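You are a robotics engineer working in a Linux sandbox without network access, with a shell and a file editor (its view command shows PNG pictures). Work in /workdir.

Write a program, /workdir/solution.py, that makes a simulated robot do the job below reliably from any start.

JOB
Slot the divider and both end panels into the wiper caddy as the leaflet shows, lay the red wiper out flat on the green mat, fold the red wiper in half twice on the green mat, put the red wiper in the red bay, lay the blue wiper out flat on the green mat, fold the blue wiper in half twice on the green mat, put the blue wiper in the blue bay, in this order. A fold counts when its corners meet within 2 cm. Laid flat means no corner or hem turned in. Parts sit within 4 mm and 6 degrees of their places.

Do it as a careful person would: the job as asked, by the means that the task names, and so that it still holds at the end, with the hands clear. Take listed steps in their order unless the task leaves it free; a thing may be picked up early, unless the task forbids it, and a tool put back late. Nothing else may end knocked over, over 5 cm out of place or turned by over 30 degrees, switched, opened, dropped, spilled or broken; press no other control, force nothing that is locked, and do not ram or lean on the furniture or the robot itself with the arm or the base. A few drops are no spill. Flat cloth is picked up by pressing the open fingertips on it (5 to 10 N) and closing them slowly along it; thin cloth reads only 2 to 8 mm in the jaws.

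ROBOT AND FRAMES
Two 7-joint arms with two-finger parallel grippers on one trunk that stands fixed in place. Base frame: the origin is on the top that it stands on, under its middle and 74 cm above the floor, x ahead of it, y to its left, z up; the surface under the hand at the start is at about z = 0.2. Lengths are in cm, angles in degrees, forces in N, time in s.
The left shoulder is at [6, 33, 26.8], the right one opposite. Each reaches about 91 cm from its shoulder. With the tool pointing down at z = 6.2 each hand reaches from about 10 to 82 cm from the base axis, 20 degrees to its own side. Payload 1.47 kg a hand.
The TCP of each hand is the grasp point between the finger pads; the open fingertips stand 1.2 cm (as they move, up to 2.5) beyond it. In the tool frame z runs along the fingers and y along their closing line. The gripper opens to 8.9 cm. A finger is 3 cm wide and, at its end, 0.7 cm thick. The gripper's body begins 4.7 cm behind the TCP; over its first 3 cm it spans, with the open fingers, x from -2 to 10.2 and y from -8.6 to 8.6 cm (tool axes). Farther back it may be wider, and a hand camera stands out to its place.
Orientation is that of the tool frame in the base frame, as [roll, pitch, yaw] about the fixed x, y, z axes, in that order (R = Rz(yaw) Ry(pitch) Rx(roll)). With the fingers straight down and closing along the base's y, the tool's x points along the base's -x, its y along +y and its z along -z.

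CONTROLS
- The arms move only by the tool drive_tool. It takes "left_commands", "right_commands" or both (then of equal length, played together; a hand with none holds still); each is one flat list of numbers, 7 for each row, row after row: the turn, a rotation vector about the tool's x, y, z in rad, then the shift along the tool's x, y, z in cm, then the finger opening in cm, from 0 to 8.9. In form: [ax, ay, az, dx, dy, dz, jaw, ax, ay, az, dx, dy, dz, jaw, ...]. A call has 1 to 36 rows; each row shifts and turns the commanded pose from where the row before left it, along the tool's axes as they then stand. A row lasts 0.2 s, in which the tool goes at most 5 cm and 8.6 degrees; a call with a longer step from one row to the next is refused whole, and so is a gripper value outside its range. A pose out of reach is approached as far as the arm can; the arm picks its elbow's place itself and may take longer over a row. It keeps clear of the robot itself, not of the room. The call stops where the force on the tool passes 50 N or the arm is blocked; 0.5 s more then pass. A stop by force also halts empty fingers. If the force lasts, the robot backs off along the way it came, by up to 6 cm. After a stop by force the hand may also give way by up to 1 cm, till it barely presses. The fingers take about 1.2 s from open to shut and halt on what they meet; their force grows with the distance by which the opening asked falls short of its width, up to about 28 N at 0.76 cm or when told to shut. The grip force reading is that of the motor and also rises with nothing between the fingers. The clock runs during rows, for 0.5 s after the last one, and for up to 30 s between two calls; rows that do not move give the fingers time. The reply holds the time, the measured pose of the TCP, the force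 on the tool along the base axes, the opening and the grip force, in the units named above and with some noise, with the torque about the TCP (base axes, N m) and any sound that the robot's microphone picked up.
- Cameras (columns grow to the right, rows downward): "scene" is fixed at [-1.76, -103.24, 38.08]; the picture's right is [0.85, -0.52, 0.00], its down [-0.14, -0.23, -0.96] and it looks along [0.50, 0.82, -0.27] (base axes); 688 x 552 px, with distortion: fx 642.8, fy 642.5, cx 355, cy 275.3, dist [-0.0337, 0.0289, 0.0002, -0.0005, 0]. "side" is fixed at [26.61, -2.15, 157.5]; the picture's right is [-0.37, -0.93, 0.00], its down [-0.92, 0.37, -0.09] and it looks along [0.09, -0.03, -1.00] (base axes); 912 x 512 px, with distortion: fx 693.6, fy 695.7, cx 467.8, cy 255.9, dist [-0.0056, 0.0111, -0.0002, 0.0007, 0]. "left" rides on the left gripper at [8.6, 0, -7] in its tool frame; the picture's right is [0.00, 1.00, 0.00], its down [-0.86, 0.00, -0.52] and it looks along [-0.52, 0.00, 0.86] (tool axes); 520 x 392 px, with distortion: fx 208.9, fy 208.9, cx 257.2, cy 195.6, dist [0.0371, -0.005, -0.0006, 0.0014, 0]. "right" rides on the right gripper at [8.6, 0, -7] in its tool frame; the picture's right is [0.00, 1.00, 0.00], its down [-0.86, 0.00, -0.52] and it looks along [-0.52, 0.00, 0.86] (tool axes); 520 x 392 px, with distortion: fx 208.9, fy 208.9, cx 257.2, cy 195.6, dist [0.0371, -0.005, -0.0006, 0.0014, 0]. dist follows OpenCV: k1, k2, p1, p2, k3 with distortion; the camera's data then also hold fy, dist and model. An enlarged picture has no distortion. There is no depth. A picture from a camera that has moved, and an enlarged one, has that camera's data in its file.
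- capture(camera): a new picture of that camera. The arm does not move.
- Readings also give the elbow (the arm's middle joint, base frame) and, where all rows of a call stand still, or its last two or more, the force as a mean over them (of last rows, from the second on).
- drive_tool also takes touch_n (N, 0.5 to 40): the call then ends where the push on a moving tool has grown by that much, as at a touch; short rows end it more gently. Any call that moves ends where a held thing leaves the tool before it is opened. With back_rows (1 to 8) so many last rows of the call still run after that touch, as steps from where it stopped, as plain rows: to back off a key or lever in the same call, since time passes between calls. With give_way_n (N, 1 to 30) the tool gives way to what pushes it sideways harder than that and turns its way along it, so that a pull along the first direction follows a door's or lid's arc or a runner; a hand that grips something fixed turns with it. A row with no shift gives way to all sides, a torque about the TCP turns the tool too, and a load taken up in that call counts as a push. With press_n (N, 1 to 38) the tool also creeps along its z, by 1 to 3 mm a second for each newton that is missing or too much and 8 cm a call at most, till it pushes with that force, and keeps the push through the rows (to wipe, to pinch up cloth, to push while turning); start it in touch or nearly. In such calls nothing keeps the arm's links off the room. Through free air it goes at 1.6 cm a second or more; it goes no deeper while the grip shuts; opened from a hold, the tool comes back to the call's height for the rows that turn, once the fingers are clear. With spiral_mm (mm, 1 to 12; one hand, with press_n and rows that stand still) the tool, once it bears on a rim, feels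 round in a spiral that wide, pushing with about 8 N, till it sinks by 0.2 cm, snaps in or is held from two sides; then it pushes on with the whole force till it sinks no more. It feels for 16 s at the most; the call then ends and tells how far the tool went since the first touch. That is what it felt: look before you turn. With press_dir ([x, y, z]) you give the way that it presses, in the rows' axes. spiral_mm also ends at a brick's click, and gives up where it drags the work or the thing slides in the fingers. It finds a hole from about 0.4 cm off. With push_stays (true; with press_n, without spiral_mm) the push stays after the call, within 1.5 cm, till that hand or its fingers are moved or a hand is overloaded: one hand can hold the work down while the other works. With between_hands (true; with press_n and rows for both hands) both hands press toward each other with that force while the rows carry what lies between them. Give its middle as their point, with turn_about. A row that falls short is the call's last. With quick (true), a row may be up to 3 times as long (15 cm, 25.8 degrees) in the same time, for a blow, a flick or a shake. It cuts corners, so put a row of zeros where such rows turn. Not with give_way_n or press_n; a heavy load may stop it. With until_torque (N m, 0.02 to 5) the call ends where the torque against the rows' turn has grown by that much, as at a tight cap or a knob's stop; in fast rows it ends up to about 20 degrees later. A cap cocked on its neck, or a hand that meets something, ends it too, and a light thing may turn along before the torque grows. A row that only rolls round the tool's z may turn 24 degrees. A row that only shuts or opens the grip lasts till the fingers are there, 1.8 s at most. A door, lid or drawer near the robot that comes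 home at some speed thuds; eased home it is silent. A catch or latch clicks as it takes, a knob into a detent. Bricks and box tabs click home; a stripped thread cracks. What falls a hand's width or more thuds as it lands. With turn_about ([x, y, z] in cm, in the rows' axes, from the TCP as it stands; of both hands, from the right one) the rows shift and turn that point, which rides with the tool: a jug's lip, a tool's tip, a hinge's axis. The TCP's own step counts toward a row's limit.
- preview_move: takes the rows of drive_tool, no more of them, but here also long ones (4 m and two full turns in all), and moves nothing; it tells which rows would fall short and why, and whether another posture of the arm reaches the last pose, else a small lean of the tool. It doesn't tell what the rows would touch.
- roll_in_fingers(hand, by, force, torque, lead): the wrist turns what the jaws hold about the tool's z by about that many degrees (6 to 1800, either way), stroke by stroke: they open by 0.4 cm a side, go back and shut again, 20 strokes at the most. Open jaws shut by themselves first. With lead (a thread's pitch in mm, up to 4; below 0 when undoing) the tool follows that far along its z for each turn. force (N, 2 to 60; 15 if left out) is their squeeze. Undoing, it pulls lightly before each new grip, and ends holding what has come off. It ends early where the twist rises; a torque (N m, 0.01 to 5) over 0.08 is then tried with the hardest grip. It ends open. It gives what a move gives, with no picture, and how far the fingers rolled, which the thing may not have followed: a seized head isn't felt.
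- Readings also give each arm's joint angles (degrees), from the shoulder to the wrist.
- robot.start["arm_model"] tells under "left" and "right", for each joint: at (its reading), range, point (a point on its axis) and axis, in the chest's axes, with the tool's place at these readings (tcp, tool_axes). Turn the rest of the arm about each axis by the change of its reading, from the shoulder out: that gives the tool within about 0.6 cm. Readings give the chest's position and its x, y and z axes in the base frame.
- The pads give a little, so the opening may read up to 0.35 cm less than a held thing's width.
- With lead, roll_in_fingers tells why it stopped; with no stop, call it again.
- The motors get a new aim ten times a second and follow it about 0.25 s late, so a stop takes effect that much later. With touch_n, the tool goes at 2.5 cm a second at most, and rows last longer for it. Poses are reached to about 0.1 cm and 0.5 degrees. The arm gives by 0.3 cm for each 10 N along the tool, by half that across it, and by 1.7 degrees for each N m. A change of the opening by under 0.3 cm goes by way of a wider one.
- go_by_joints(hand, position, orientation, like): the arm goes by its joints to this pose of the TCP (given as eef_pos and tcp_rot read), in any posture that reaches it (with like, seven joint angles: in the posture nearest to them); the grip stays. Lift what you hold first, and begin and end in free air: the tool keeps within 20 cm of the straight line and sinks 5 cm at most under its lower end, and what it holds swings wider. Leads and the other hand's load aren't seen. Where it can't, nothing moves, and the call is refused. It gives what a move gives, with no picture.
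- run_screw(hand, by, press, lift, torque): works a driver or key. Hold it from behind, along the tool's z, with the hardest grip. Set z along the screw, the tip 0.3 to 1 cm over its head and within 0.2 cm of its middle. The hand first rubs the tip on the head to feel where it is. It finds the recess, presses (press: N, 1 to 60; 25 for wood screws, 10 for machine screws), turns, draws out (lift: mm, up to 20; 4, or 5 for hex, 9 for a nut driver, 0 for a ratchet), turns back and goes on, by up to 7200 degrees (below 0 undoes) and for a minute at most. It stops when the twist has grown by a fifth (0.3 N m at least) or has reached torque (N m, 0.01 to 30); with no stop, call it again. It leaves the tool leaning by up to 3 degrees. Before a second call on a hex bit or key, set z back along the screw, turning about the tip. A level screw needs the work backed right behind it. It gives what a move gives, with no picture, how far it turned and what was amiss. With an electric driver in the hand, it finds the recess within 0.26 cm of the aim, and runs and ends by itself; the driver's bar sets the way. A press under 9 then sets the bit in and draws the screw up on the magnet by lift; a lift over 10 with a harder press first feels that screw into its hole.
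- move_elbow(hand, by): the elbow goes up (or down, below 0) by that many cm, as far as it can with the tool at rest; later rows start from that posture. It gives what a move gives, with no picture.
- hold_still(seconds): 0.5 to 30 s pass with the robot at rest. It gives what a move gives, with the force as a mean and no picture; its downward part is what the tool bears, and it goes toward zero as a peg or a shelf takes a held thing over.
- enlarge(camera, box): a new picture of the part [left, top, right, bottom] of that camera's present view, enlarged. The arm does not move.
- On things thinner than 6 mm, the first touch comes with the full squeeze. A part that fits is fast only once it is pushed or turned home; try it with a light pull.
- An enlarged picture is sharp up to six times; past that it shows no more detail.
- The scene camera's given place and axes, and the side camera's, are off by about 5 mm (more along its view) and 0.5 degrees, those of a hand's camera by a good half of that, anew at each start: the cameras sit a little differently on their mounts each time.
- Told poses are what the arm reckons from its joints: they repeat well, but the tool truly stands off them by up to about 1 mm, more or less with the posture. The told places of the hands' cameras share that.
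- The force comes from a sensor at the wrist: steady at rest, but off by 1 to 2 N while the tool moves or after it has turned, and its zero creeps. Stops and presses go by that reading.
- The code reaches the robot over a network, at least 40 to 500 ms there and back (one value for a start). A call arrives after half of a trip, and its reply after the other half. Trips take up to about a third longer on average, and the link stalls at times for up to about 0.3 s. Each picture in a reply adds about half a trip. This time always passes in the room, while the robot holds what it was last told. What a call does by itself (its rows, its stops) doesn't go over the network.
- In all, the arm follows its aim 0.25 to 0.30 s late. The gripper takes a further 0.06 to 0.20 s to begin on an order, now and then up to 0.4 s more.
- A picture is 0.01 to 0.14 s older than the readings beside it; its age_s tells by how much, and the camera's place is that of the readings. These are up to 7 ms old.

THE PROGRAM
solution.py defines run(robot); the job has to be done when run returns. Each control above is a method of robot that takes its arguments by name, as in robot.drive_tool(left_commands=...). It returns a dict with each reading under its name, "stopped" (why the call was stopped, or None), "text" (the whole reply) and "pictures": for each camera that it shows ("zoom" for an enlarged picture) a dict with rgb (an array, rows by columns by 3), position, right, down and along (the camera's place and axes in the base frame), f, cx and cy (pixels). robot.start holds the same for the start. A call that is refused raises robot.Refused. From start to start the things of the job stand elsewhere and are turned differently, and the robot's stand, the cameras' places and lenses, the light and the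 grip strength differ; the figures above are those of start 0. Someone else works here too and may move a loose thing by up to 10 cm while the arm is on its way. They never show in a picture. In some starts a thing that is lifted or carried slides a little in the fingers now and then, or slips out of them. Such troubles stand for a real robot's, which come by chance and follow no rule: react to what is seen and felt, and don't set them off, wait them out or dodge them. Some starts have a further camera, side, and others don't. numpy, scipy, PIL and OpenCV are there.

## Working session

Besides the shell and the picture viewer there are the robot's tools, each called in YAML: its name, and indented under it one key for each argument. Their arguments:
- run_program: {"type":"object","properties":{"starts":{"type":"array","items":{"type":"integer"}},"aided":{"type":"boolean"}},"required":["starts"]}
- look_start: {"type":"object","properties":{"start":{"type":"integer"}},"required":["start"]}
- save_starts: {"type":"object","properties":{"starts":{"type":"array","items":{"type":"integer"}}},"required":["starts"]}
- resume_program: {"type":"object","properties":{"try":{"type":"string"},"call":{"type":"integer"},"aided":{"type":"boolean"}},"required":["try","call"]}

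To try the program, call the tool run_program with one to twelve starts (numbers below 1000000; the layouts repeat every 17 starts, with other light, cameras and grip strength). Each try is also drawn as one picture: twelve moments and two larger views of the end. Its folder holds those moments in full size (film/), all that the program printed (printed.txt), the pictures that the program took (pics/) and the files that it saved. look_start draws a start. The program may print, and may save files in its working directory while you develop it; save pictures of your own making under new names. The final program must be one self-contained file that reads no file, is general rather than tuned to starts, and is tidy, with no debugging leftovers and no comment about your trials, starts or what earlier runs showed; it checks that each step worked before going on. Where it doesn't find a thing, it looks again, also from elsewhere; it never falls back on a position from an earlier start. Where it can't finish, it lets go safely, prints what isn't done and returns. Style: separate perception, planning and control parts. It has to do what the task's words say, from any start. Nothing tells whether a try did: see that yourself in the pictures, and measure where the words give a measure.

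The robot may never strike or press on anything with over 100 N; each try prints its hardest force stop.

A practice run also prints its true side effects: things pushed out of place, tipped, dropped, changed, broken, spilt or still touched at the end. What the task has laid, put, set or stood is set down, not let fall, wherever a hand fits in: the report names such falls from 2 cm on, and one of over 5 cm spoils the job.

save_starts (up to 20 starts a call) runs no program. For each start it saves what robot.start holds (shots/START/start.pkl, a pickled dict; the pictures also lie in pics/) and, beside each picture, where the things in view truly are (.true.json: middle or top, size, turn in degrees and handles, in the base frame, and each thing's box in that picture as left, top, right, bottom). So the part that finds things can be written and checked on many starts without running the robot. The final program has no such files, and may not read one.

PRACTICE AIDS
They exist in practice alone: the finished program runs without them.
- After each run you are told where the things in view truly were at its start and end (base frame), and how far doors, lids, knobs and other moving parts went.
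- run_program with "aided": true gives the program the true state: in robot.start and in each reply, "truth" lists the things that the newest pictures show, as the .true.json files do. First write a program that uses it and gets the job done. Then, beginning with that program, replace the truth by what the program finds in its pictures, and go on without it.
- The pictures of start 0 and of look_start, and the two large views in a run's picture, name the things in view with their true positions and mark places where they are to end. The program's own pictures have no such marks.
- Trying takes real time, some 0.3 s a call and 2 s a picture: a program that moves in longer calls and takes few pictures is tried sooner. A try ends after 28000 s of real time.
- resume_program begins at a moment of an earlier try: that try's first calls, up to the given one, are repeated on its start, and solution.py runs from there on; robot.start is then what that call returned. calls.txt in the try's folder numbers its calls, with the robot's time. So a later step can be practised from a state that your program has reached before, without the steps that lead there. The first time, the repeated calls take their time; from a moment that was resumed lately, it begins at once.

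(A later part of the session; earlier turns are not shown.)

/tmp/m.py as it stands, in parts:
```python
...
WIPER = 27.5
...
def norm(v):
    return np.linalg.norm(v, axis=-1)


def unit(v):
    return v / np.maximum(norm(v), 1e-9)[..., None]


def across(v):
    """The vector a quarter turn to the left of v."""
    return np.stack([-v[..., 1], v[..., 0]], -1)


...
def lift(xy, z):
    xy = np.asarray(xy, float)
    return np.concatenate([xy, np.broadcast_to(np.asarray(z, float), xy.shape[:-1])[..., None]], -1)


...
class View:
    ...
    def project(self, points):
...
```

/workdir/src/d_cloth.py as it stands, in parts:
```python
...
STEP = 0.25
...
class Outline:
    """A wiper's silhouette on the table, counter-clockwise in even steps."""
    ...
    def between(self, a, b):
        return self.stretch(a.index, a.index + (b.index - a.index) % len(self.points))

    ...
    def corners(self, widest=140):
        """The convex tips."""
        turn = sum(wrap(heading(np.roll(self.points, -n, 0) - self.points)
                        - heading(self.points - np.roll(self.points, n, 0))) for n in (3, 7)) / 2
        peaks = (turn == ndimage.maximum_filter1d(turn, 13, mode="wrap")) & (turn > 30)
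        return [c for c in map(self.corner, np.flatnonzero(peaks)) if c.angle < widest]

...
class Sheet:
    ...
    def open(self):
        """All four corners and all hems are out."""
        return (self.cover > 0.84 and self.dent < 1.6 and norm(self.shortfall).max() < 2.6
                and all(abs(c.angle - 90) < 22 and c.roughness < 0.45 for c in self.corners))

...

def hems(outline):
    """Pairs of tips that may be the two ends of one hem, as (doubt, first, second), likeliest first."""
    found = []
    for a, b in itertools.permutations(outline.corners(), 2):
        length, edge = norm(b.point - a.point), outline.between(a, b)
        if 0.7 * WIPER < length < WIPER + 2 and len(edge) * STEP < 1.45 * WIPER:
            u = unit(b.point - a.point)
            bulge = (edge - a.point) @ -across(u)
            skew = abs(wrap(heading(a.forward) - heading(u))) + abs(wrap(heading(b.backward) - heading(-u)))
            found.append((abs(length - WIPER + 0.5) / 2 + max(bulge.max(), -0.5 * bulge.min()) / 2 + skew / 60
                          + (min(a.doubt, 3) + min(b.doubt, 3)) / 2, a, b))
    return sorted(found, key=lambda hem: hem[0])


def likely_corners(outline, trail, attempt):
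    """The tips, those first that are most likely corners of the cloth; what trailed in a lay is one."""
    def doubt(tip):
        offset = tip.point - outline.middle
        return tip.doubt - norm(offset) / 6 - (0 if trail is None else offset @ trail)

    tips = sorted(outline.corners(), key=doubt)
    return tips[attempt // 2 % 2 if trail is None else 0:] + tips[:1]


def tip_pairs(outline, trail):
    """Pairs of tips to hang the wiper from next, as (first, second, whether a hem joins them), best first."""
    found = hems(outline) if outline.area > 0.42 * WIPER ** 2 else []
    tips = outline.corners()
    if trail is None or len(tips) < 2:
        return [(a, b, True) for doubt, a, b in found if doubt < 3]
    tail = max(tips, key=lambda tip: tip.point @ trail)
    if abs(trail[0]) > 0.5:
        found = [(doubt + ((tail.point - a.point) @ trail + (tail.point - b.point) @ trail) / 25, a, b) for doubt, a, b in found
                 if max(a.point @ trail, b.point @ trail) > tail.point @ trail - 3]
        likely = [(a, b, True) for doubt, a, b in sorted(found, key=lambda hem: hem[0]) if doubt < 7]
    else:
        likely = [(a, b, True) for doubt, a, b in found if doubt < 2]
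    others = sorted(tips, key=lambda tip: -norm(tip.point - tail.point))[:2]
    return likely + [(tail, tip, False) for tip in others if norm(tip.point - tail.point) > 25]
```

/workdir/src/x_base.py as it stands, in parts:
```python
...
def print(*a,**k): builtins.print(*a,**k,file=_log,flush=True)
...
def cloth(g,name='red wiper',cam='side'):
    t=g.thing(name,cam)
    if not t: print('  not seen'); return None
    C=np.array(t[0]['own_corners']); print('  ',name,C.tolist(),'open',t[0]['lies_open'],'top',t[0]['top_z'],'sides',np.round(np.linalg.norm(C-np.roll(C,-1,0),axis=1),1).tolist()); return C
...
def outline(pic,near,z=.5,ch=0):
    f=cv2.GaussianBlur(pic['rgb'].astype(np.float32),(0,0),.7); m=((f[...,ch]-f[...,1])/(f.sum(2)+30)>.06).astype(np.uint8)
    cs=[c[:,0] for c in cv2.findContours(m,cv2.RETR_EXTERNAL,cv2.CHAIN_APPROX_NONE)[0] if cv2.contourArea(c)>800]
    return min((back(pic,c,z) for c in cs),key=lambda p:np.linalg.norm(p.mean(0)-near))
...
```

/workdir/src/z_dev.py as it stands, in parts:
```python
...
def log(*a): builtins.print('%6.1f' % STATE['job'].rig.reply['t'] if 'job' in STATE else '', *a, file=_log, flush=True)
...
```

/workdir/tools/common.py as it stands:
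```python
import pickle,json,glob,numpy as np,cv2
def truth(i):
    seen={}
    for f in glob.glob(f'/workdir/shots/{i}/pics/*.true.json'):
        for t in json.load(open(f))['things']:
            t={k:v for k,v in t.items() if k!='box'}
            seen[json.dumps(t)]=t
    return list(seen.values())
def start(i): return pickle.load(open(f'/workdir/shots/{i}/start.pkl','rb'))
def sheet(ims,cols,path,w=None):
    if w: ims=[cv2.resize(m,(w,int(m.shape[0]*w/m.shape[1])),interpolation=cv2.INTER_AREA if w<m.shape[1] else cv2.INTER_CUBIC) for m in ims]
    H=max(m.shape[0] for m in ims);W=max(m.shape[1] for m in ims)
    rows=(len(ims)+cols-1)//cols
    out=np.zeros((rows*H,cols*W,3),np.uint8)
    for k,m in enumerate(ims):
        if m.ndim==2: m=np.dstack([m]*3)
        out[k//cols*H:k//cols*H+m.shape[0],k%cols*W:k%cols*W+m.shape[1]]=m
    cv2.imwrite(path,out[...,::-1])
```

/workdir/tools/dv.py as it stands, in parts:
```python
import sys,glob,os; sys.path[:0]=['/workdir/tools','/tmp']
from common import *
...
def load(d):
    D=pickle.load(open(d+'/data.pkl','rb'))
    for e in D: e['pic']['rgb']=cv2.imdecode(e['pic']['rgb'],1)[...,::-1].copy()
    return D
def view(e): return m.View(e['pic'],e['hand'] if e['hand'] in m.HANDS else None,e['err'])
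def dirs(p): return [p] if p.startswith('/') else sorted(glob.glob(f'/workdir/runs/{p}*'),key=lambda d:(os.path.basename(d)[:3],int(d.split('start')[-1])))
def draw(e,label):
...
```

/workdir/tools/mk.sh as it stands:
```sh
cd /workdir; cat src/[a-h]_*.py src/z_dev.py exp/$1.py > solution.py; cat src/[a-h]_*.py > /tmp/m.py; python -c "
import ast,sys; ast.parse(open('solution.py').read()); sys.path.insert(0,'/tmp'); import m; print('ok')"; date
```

View /workdir/v/a.png

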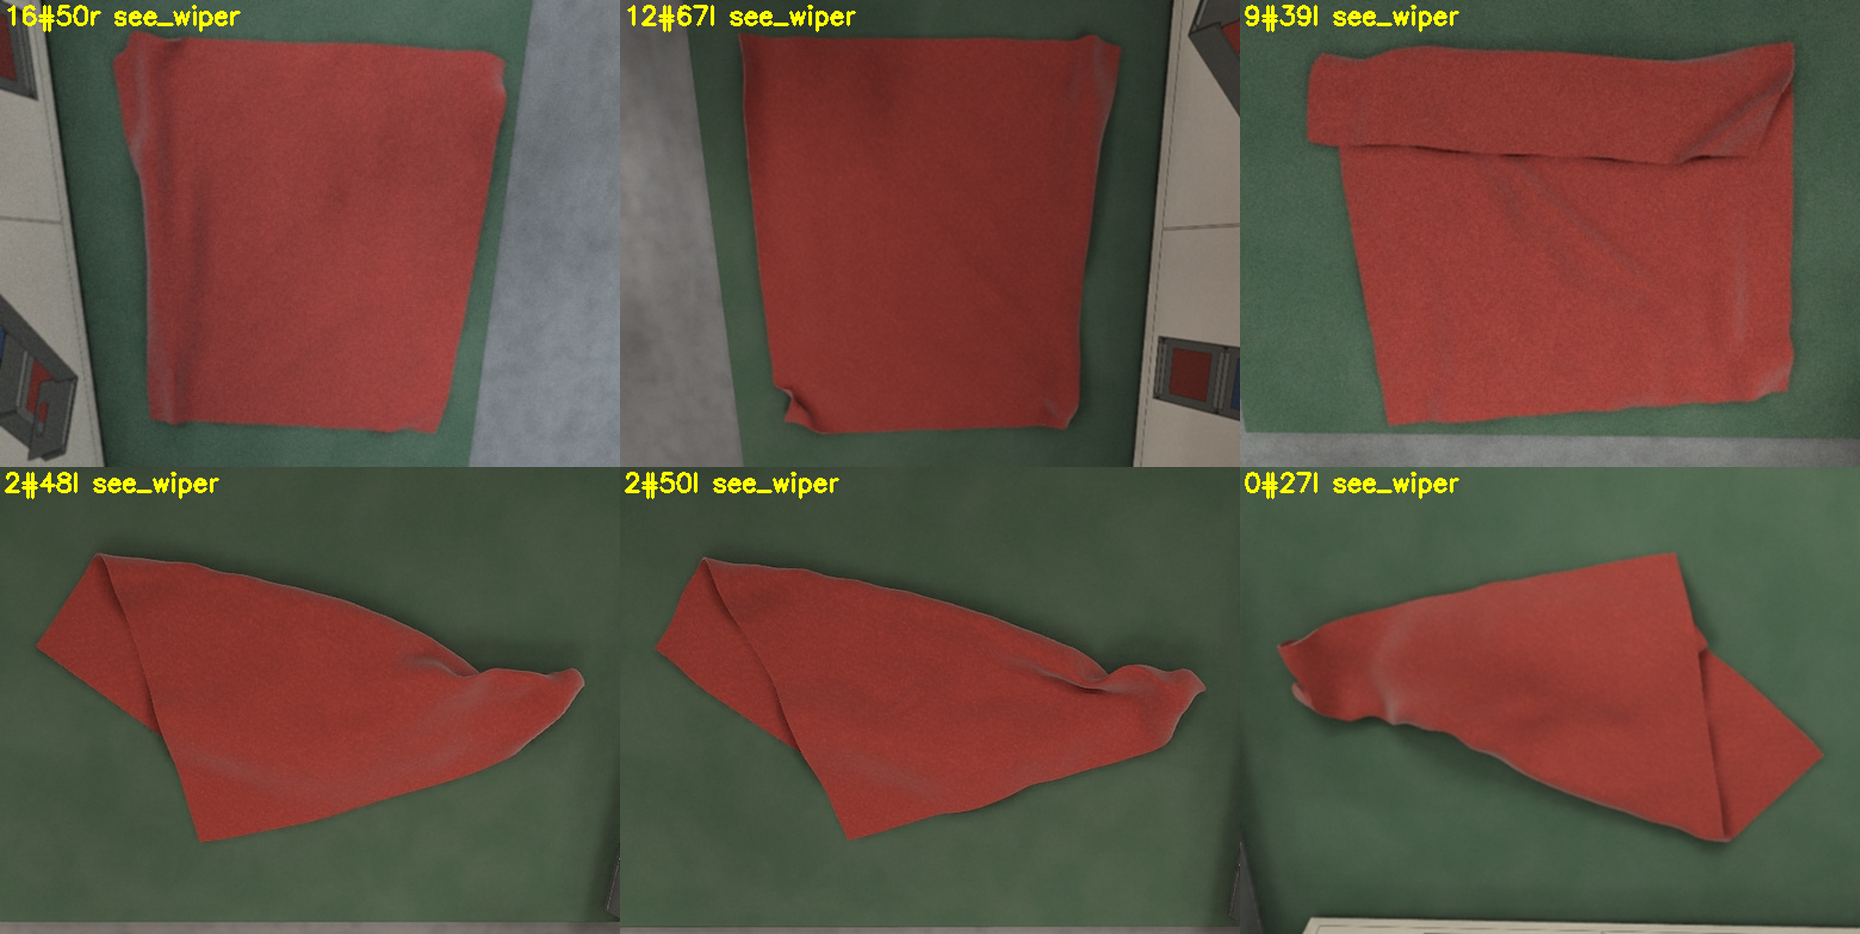

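```bash
cd /workdir; cat src/c_things.py; grep look_over_mat runs/027_start*/log.txt | sed 's/\[(.*//' | awk '{print $1,$7,$8}' | sed 's/runs.027_//; s/.log.txt://' | tr '\n' ';' | cut -c1-2500
```

```text
@dataclass
class Mat:
    """The free part of the mat, in a frame at its near left corner: x away from the robot, y to the left."""
    frame: Frame
    foot: tuple

    def depth(self, y):
        """How far the mat is free before the leaflet's foot."""
        point, direction = self.foot
        return point[0] + (y - point[1]) * direction[0] / direction[1]


def find_mat(views, caddy):
    """The mat's near and left edges and the foot of the leaflet, left of the caddy."""
    xs, ys = np.arange(-32, 26, 0.2), np.arange(CADDY_HALF[1] + 1, 70, 0.2)
    grid = caddy.out(np.stack(np.meshgrid(xs, ys, indexing="ij"), -1))
    points = lift(grid, MAT_TOP)
    green, seen = np.full(grid.shape[:2], -1.0), np.zeros(grid.shape[:2], bool)
    for view in views:
        shown = view.shows(points)
        green = np.where(shown & ~seen, view.sample(view.tint("green"), view.project(points)), green)
        seen |= shown
    level = np.percentile(green[40:190, 20:190], 70)
    if level < TINT_LEAST["green"]:
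        raise Trouble("the green mat is not in sight")
    parts, count = ndimage.label(ndimage.binary_opening(green > 0.55 * level, iterations=3))
    mat = parts == 1 + np.argmax(np.bincount(parts[40:190, 20:190].ravel(), minlength=count + 1)[1:])
    inside = ndimage.binary_erosion(seen, iterations=3)

    def border(cells):
        cells = [cell for cell in cells if mat[cell] and inside[cell]]
        if len(cells) < 25:
            raise Trouble("an edge of the green mat is not in sight")
        found = np.array([grid[cell] for cell in cells])
        lines = [(a, unit(b - a)) for a, b in itertools.combinations(found[::max(1, len(found) // 25)], 2)]
        near = max((np.abs((found - p) @ across(d)) < 0.3 for p, d in lines), key=np.sum)
        return fit_line(found[near])

    columns = np.flatnonzero(mat.sum(0) > 60)[15:-15]
    rows = np.flatnonzero(mat.sum(1) > 100)[8:-8]
    near = border([(mat[:, j].argmax(), j) for j in columns])
    far = border([(len(xs) - 1 - mat[::-1, j].argmax(), j) for j in columns])
    left = border([(i, len(ys) - 1 - mat[i, ::-1].argmax()) for i in rows])
    if abs(near[1] @ left[1]) > 0.04 or abs(near[1] @ across(far[1])) > 0.25:
        raise Trouble("the edges of the green mat do not fit together")
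    frame = Frame(crossing(near, left), caddy.angle + wrap(heading(near[1]) - 90 - caddy.angle, 180))
    return Mat(frame, (frame.into(far[0]), far[1] @ frame.axes.T))


# ---------------------------------------------------------------- perception: panels

@dataclass
class Panel:
    kind: str
    frame: Frame
    floor: float = MAT_TOP
    score: float = 0.0

    @property
    def top(self):
        return self.floor + PANEL_HEIGHT[self.kind]


def panel_edges(kind):
    """Points on a panel's edges, with the edges' directions and numbers, in the panel's own frame."""
    (a, b), height, sole = FOOT_HALF, PANEL_HEIGHT[kind], 0.25
    lines = [((-a, b, sole), (a, b, sole), 20), ((-a, -b, sole), (a, -b, sole), 20),
             ((-8.3, 0, height), (8.3, 0, height), 20),
             ((a, -b, sole), (a, b, sole), 6), ((-a, -b, sole), (-a, b, sole), 6),
             ((PANEL_HALF, 0, 0.8), (PANEL_HALF, 0, height - 0.6), 6),
             ((-PANEL_HALF, 0, 0.8), (-PANEL_HALF, 0, height - 0.6), 6)]
    points, directions, numbers = [], [], []
    for k, (start, end, count) in enumerate(lines):
        start, end = np.array(start, float), np.array(end, float)
        points += [start + (end - start) * (i + 0.5) / count for i in range(count)]
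        directions += [unit(end - start)] * count
        numbers += [k] * count
    return np.array(points), np.array(directions), np.array(numbers)


class EdgeMap:
    """How strongly a picture changes across each direction."""

    def __init__(self, view, blur):
        self.view = view
        image = np.log(cv2.GaussianBlur(view.rgb, (0, 0), 0.7) + 25)
        image = np.dstack([image.mean(-1), 2.0 * (image[..., 1] - (image[..., 0] + image[..., 2]) / 2)])
        gx, gy = (cv2.Sobel(image, cv2.CV_32F, *order, scale=0.125) for order in ((1, 0), (0, 1)))
        xx, xy, yy = (gx * gx).sum(-1), (gx * gy).sum(-1), (gy * gy).sum(-1)
        weight = 1 / (xx + yy + 0.04 ** 2)
        self.field = cv2.GaussianBlur(np.dstack([(yy - xx) * weight, -2 * xy * weight]), (0, 0), blur)

    def support(self, points, directions):
        """From -1 to 1: whether the picture has an edge at these points that runs in these directions."""
        pixels = self.view.project(points)
        d = unit(self.view.project(points + 0.3 * directions) - pixels)
        f = self.view.sample(self.field, pixels)
        return f[..., 0] * (d[..., 0] ** 2 - d[..., 1] ** 2) + f[..., 1] * 2 * d[..., 0] * d[..., 1]


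def panel_scores(maps, kind, places, floor):
    """How well a panel at each [x, y, angle] explains the pictures' edges."""
    local, local_directions, numbers = panel_edges(kind)
    u = along(places[:, 2])[:, None]

    def turned(v):
        return lift(v[:, :1] * u + v[:, 1:2] * across(u), v[:, 2])

    points, directions = turned(local) + lift(places[:, None, :2], floor), turned(local_directions)
    member = np.float32(numbers[:, None] == np.arange(7))
    total, count = 0.0, 0.0
    for edges in maps:
        view = edges.view
        side = ((view.eye[:2] - places[:, :2]) * across(u[:, 0])).sum(-1)[:, None]
        hidden = ((side * local[:, 1] < 0)
                  & (np.abs(side) * PANEL_HEIGHT[kind] > np.abs(local[:, 1]) * (view.eye[2] - PANEL_HEIGHT[kind])))
        weight = view.shows(points) & ~hidden
        total = total + (edges.support(points, directions) * weight) @ member
        count = count + np.float32(weight) @ member
    edge = total / (count + 0.15 * member.sum(0))
    foot = (total[:, 0] + total[:, 1]) / (count[:, 0] + count[:, 1] + 6)
    long_edges = np.minimum(foot, edge[:, 2]) + (foot + edge[:, 2]) / 2
    return (long_edges + 0.8 * edge[:, 3:5].mean(1) + 0.4 * edge[:, 5:].mean(1)) / 3.2


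def refine_panel(maps, kind, place, floor, reach):
    """The best fitting place near a guess, by a search that narrows."""
    steps = np.array(list(itertools.product((-1, -0.5, 0, 0.5, 1), repeat=3)))
    for scale in reach:
        u = along(place[2])
        shift = steps[:, :1] * 1.5 * u + steps[:, 1:2] * 0.7 * across(u)
        places = place + scale * np.concatenate([shift, steps[:, 2:] * 5], 1)
        scores = panel_scores(maps, kind, places, floor)
        place = places[scores.argmax()]
    return Panel(kind, Frame(place[:2], place[2]), floor, float(scores.max()))


def measure_panel(view, panel):
    """A panel's exact place from a close picture, given roughly where it is."""
    for blur, reach in ((2.0, (0.7,)), (0.8, (0.35, 0.15, 0.06))):
        place = np.append(panel.frame.origin, panel.frame.angle)
        panel = refine_panel([EdgeMap(view, blur)], panel.kind, place, panel.floor, reach)
    return panel


def panel_guesses(view, kind, floor):
    """Places of a panel of which a straight stretch in the picture would be the top or a foot's edge."""
    grey = np.uint8(np.clip(100 * np.log(view.rgb[..., [0, 2]].mean(-1) / 25 + 1), 0, 255))
    segments = cv2.createLineSegmentDetector().detect(grey)[0]
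    guesses = [np.zeros((0, 3))]
    if segments is not None:
        for z, offsets in ((floor + PANEL_HEIGHT[kind], (0.0,)), (floor + 0.25, (-FOOT_HALF[1], FOOT_HALF[1]))):
            for a, b in view.ground(segments.reshape(-1, 2), z).reshape(-1, 2, 2):
                length, u = norm(b - a), unit(b - a)
                if 5 < length < 20:
                    slack = max(0.5, PANEL_HALF - length / 2)
                    for shift, offset in itertools.product(np.linspace(-slack, slack, 1 + 2 * int(slack + 0.5)), offsets):
                        guesses.append([[*((a + b) / 2 + shift * u + offset * across(u)), heading(u)]])
    return np.concatenate(guesses)


def find_panels(views, allowed):
    """The standing panels in the pictures, best first; `allowed` tells where one may stand."""
    coarse, fine = [EdgeMap(view, 1.3) for view in views], [EdgeMap(view, 0.7) for view in views]
    found = []
    for kind in PANEL_HEIGHT:
        places = np.concatenate([panel_guesses(view, kind, MAT_TOP) for view in views])
        places = places[allowed(places[:, :2])]
        scores = panel_scores(coarse, kind, places, MAT_TOP) if len(places) else np.zeros(0)
        for _ in range(min(8, len(places))):
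            best = places[scores.argmax()]
            offset = Frame(best[:2], best[2]).into(places[:, :2])
            scores[(np.abs(offset) < [4, 0.7]).all(1) & (np.abs(wrap(places[:, 2] - best[2], 180)) < 8)] = -9
            panel = refine_panel(coarse, kind, best, MAT_TOP, (1.0,))
            found.append(refine_panel(fine, kind, np.append(panel.frame.origin, panel.frame.angle), MAT_TOP, (0.5, 0.2)))
    kept = []
    for panel in sorted(found, key=lambda p: -p.score):
        spine = panel.frame.out([[u, 0] for u in range(-7, 8)])
        if panel.score > 0.3 and not any((np.abs(k.frame.into(spine)) < [8.0, 2.3]).all(1).any() for k in kept):
            kept.append(panel)
    return kept
start0 room 14.9;start0 room 15.0;start0 room 15.1;start0 room 15.1;start1 room 14.6;start1 room 14.6;start1 room 14.6;start1 room 14.6;start1 room 14.6;start1 room 14.6;start1  ;start12 room 15.5;start12 room 15.6;start12 room 15.6;start12 room 15.6;start12 room 15.6;start12 room 15.5;start12 room 15.6;start12 room 15.6;start12 room 15.5;start14 room 16.2;start14 room 16.2;start14 room 12.2;start14 room 16.1;start14 room 12.2;start14 room 12.1;start14 room 12.1;start14 room 16.1;start14 room 12.2;start14 room 12.1;start14 room 12.2;start14 room 16.1;start14 room 12.0;start14 room 12.3;start14 room 12.1;start14 room 12.3;start14 room 12.0;start14 room 12.3;start14 room 12.1;start14 room 12.3;start14 room 12.1;start14 room 12.3;start14 room 12.1;start14 room 12.3;start14 room 12.0;start14 room 12.3;start14 room 12.1;start14 room 12.3;start14 room 12.1;start14 room 12.3;start14 room 12.1;start14 room 12.3;start14  ;start16 room 16.1;start16 room 16.1;start16 room 16.1;start16 room 16.1;start16 room 16.1;start16 room 16.1;start2 room 15.0;start2 room 15.1;start2 room 15.1;start2 room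 15.0;start2 room 15.0;start2 room 15.1;start2 room 15.1;start2 room 15.1;start2 room 15.1;start3 room 15.9;start3 room 15.9;start3 room 15.9;start3 room 15.9;start3 room 15.9;start3 room 15.9;start3 room 15.9;start3 room 15.9;start3 room 15.9;start3 room 15.9;start3 room 15.9;start3 room 15.9;start3 room 15.9;start3 room 15.9;start3 room 15.9;start3 room 16.0;start3 room 15.9;start3 room 16.0;start3  ;start4 room 14.8;start4 room 14.9;start4 room 14.9;start4 room 14.9;start4 room 14.9;start4 room 15.6;start4 room 15.6;start5 room 15.6;start5 room 15.6;start5 room 15.7;start5 room 15.7;start5 room 15.7;start5 room 15.7;start5 room 15.7;start5 room 15.7;start5 room 15.7;start5  ;start6 room 15.1;start6 room 15.1;start6 room 15.0;start6 room 15.1;start6 room 15.1;start6 room 15.1;start6 room 15.0;start6 room 15.0;start6  ;start7 room 16.0;start7 room 16.0;start7 room 16.1;start7 room 16.0;start7 room 16.1;start7 room 16.0;start9 edges of;start9 room 16.2;start9 room 16.2;start9 room 16.2;
```

```bash
cd /workdir; cp -r src old/src_027; python - <<'EOF'
import re
p='src/d_cloth.py'; s=open(p).read()
i=s.index('def hems(outline):'); j=s.index('def likely_corners'); k=s.index('def tip_pairs')
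s=s[:i]+s[j:k]+'''def tip_pairs(outline, trail):
    """Pairs of tips to hang the wiper from next, as (doubt, first, second, whether a hem joins them), best first.

    The tip that trailed in the last lay is a corner of the cloth. Its best partner lies far along the same hem.
    """
    tips, found = outline.corners(), []
    if len(tips) < 2 or (trail is None and outline.area < 0.42 * WIPER ** 2):
        return []
    trail = np.zeros(2) if trail is None else trail
    tail = max(tips, key=lambda tip: tip.point @ trail)
    for a, b in itertools.permutations(tips, 2):
        length, edge = norm(b.point - a.point), outline.between(a, b)
        if 13 < length < WIPER + 2 and len(edge) * STEP < 1.5 * length:
            bulge = ((edge - a.point) @ -across(unit(b.point - a.point))).max()
            behind = sorted((tail.point - tip.point) @ trail for tip in (a, b))
            found.append((bulge / 1.5 + abs(WIPER - 0.5 - length) / 7 + (min(a.doubt, 3) + min(b.doubt, 3)) / 2.5
                          + max(0.0, behind[0] - 1.5) / 2 + behind[1] / 20, a, b, True))
    head = max(tips, key=lambda tip: norm(tip.point - tail.point))
    if trail.any() and norm(head.point - tail.point) > 25:
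        found.append((4.5, tail, head, False))
    return sorted((pair for pair in found if pair[0] < (5.5 if trail.any() else 2.5)), key=lambda pair: pair[0])
'''
open(p,'w').write(s)
EOF
cat > tools/pairs.py <<'EOF'
import sys,re; sys.path[:0]=['/workdir/tools','/tmp']
from dv import *
ims=[]
for p in sys.argv[3:]:
    for d in dirs('/workdir/runs/'+p if 'start' in p else p):
        if not os.path.exists(d+'/data.pkl'): continue
        L=open(d+'/log.txt').read(); last=None
        for e in load(d):
            if e.get('outline') is None: continue
            o=m.Outline(e['outline']); v=view(e)
            if 'trail' in e: trail=e['trail']
            else:
                pre=L[:L.index(f"see_wiper #{e['n']} ")]; acts=re.findall(r'> (draw_out|spread|flatten)|land (-?[\d.]+)',pre)
                k=[a for a,_ in acts if a][-1]
                if k=='flatten': trail=None
                elif k=='spread': trail=np.array([np.sign(float([l for _,l in acts if l][-1])),0.])
                else:
                    T=o.corners(); a,b=max(T,key=lambda t:t.point[1]),min(T,key=lambda t:t.point[1]); trail=np.array([0,1. if a.doubt<b.doubt else -1.])
            if trail is None or (last is not None and np.linalg.norm(last-o.middle)<1.2): continue
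            last=o.middle
            im=draw(e,d.split('start')[-1][-6:]); P=m.tip_pairs(o,trail)
            for k,(c,a,b,h) in list(enumerate(P[:2]))[::-1]:
                A,B=[tuple(int(x) for x in v.project(m.lift(t.point,.45))) for t in (a,b)]
                col=[(0,255,255),(255,0,255)][k]; cv2.line(im,A,B,col,3-2*k); cv2.putText(im,'%.1f'%c,((A[0]+B[0])//2,(A[1]+B[1])//2),0,.9,col,2)
            ims.append(im)
print(len(ims)); sheet(ims,int(sys.argv[1]),'/workdir/v/a.png',int(sys.argv[2]))
EOF
sh tools/mk.sh f2; python tools/pairs.py 8 245 027_start0 027_start2 027_start4 027_start7 027_start9 027_start12 027_start16
```

```text
ok
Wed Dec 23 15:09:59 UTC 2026
41
```

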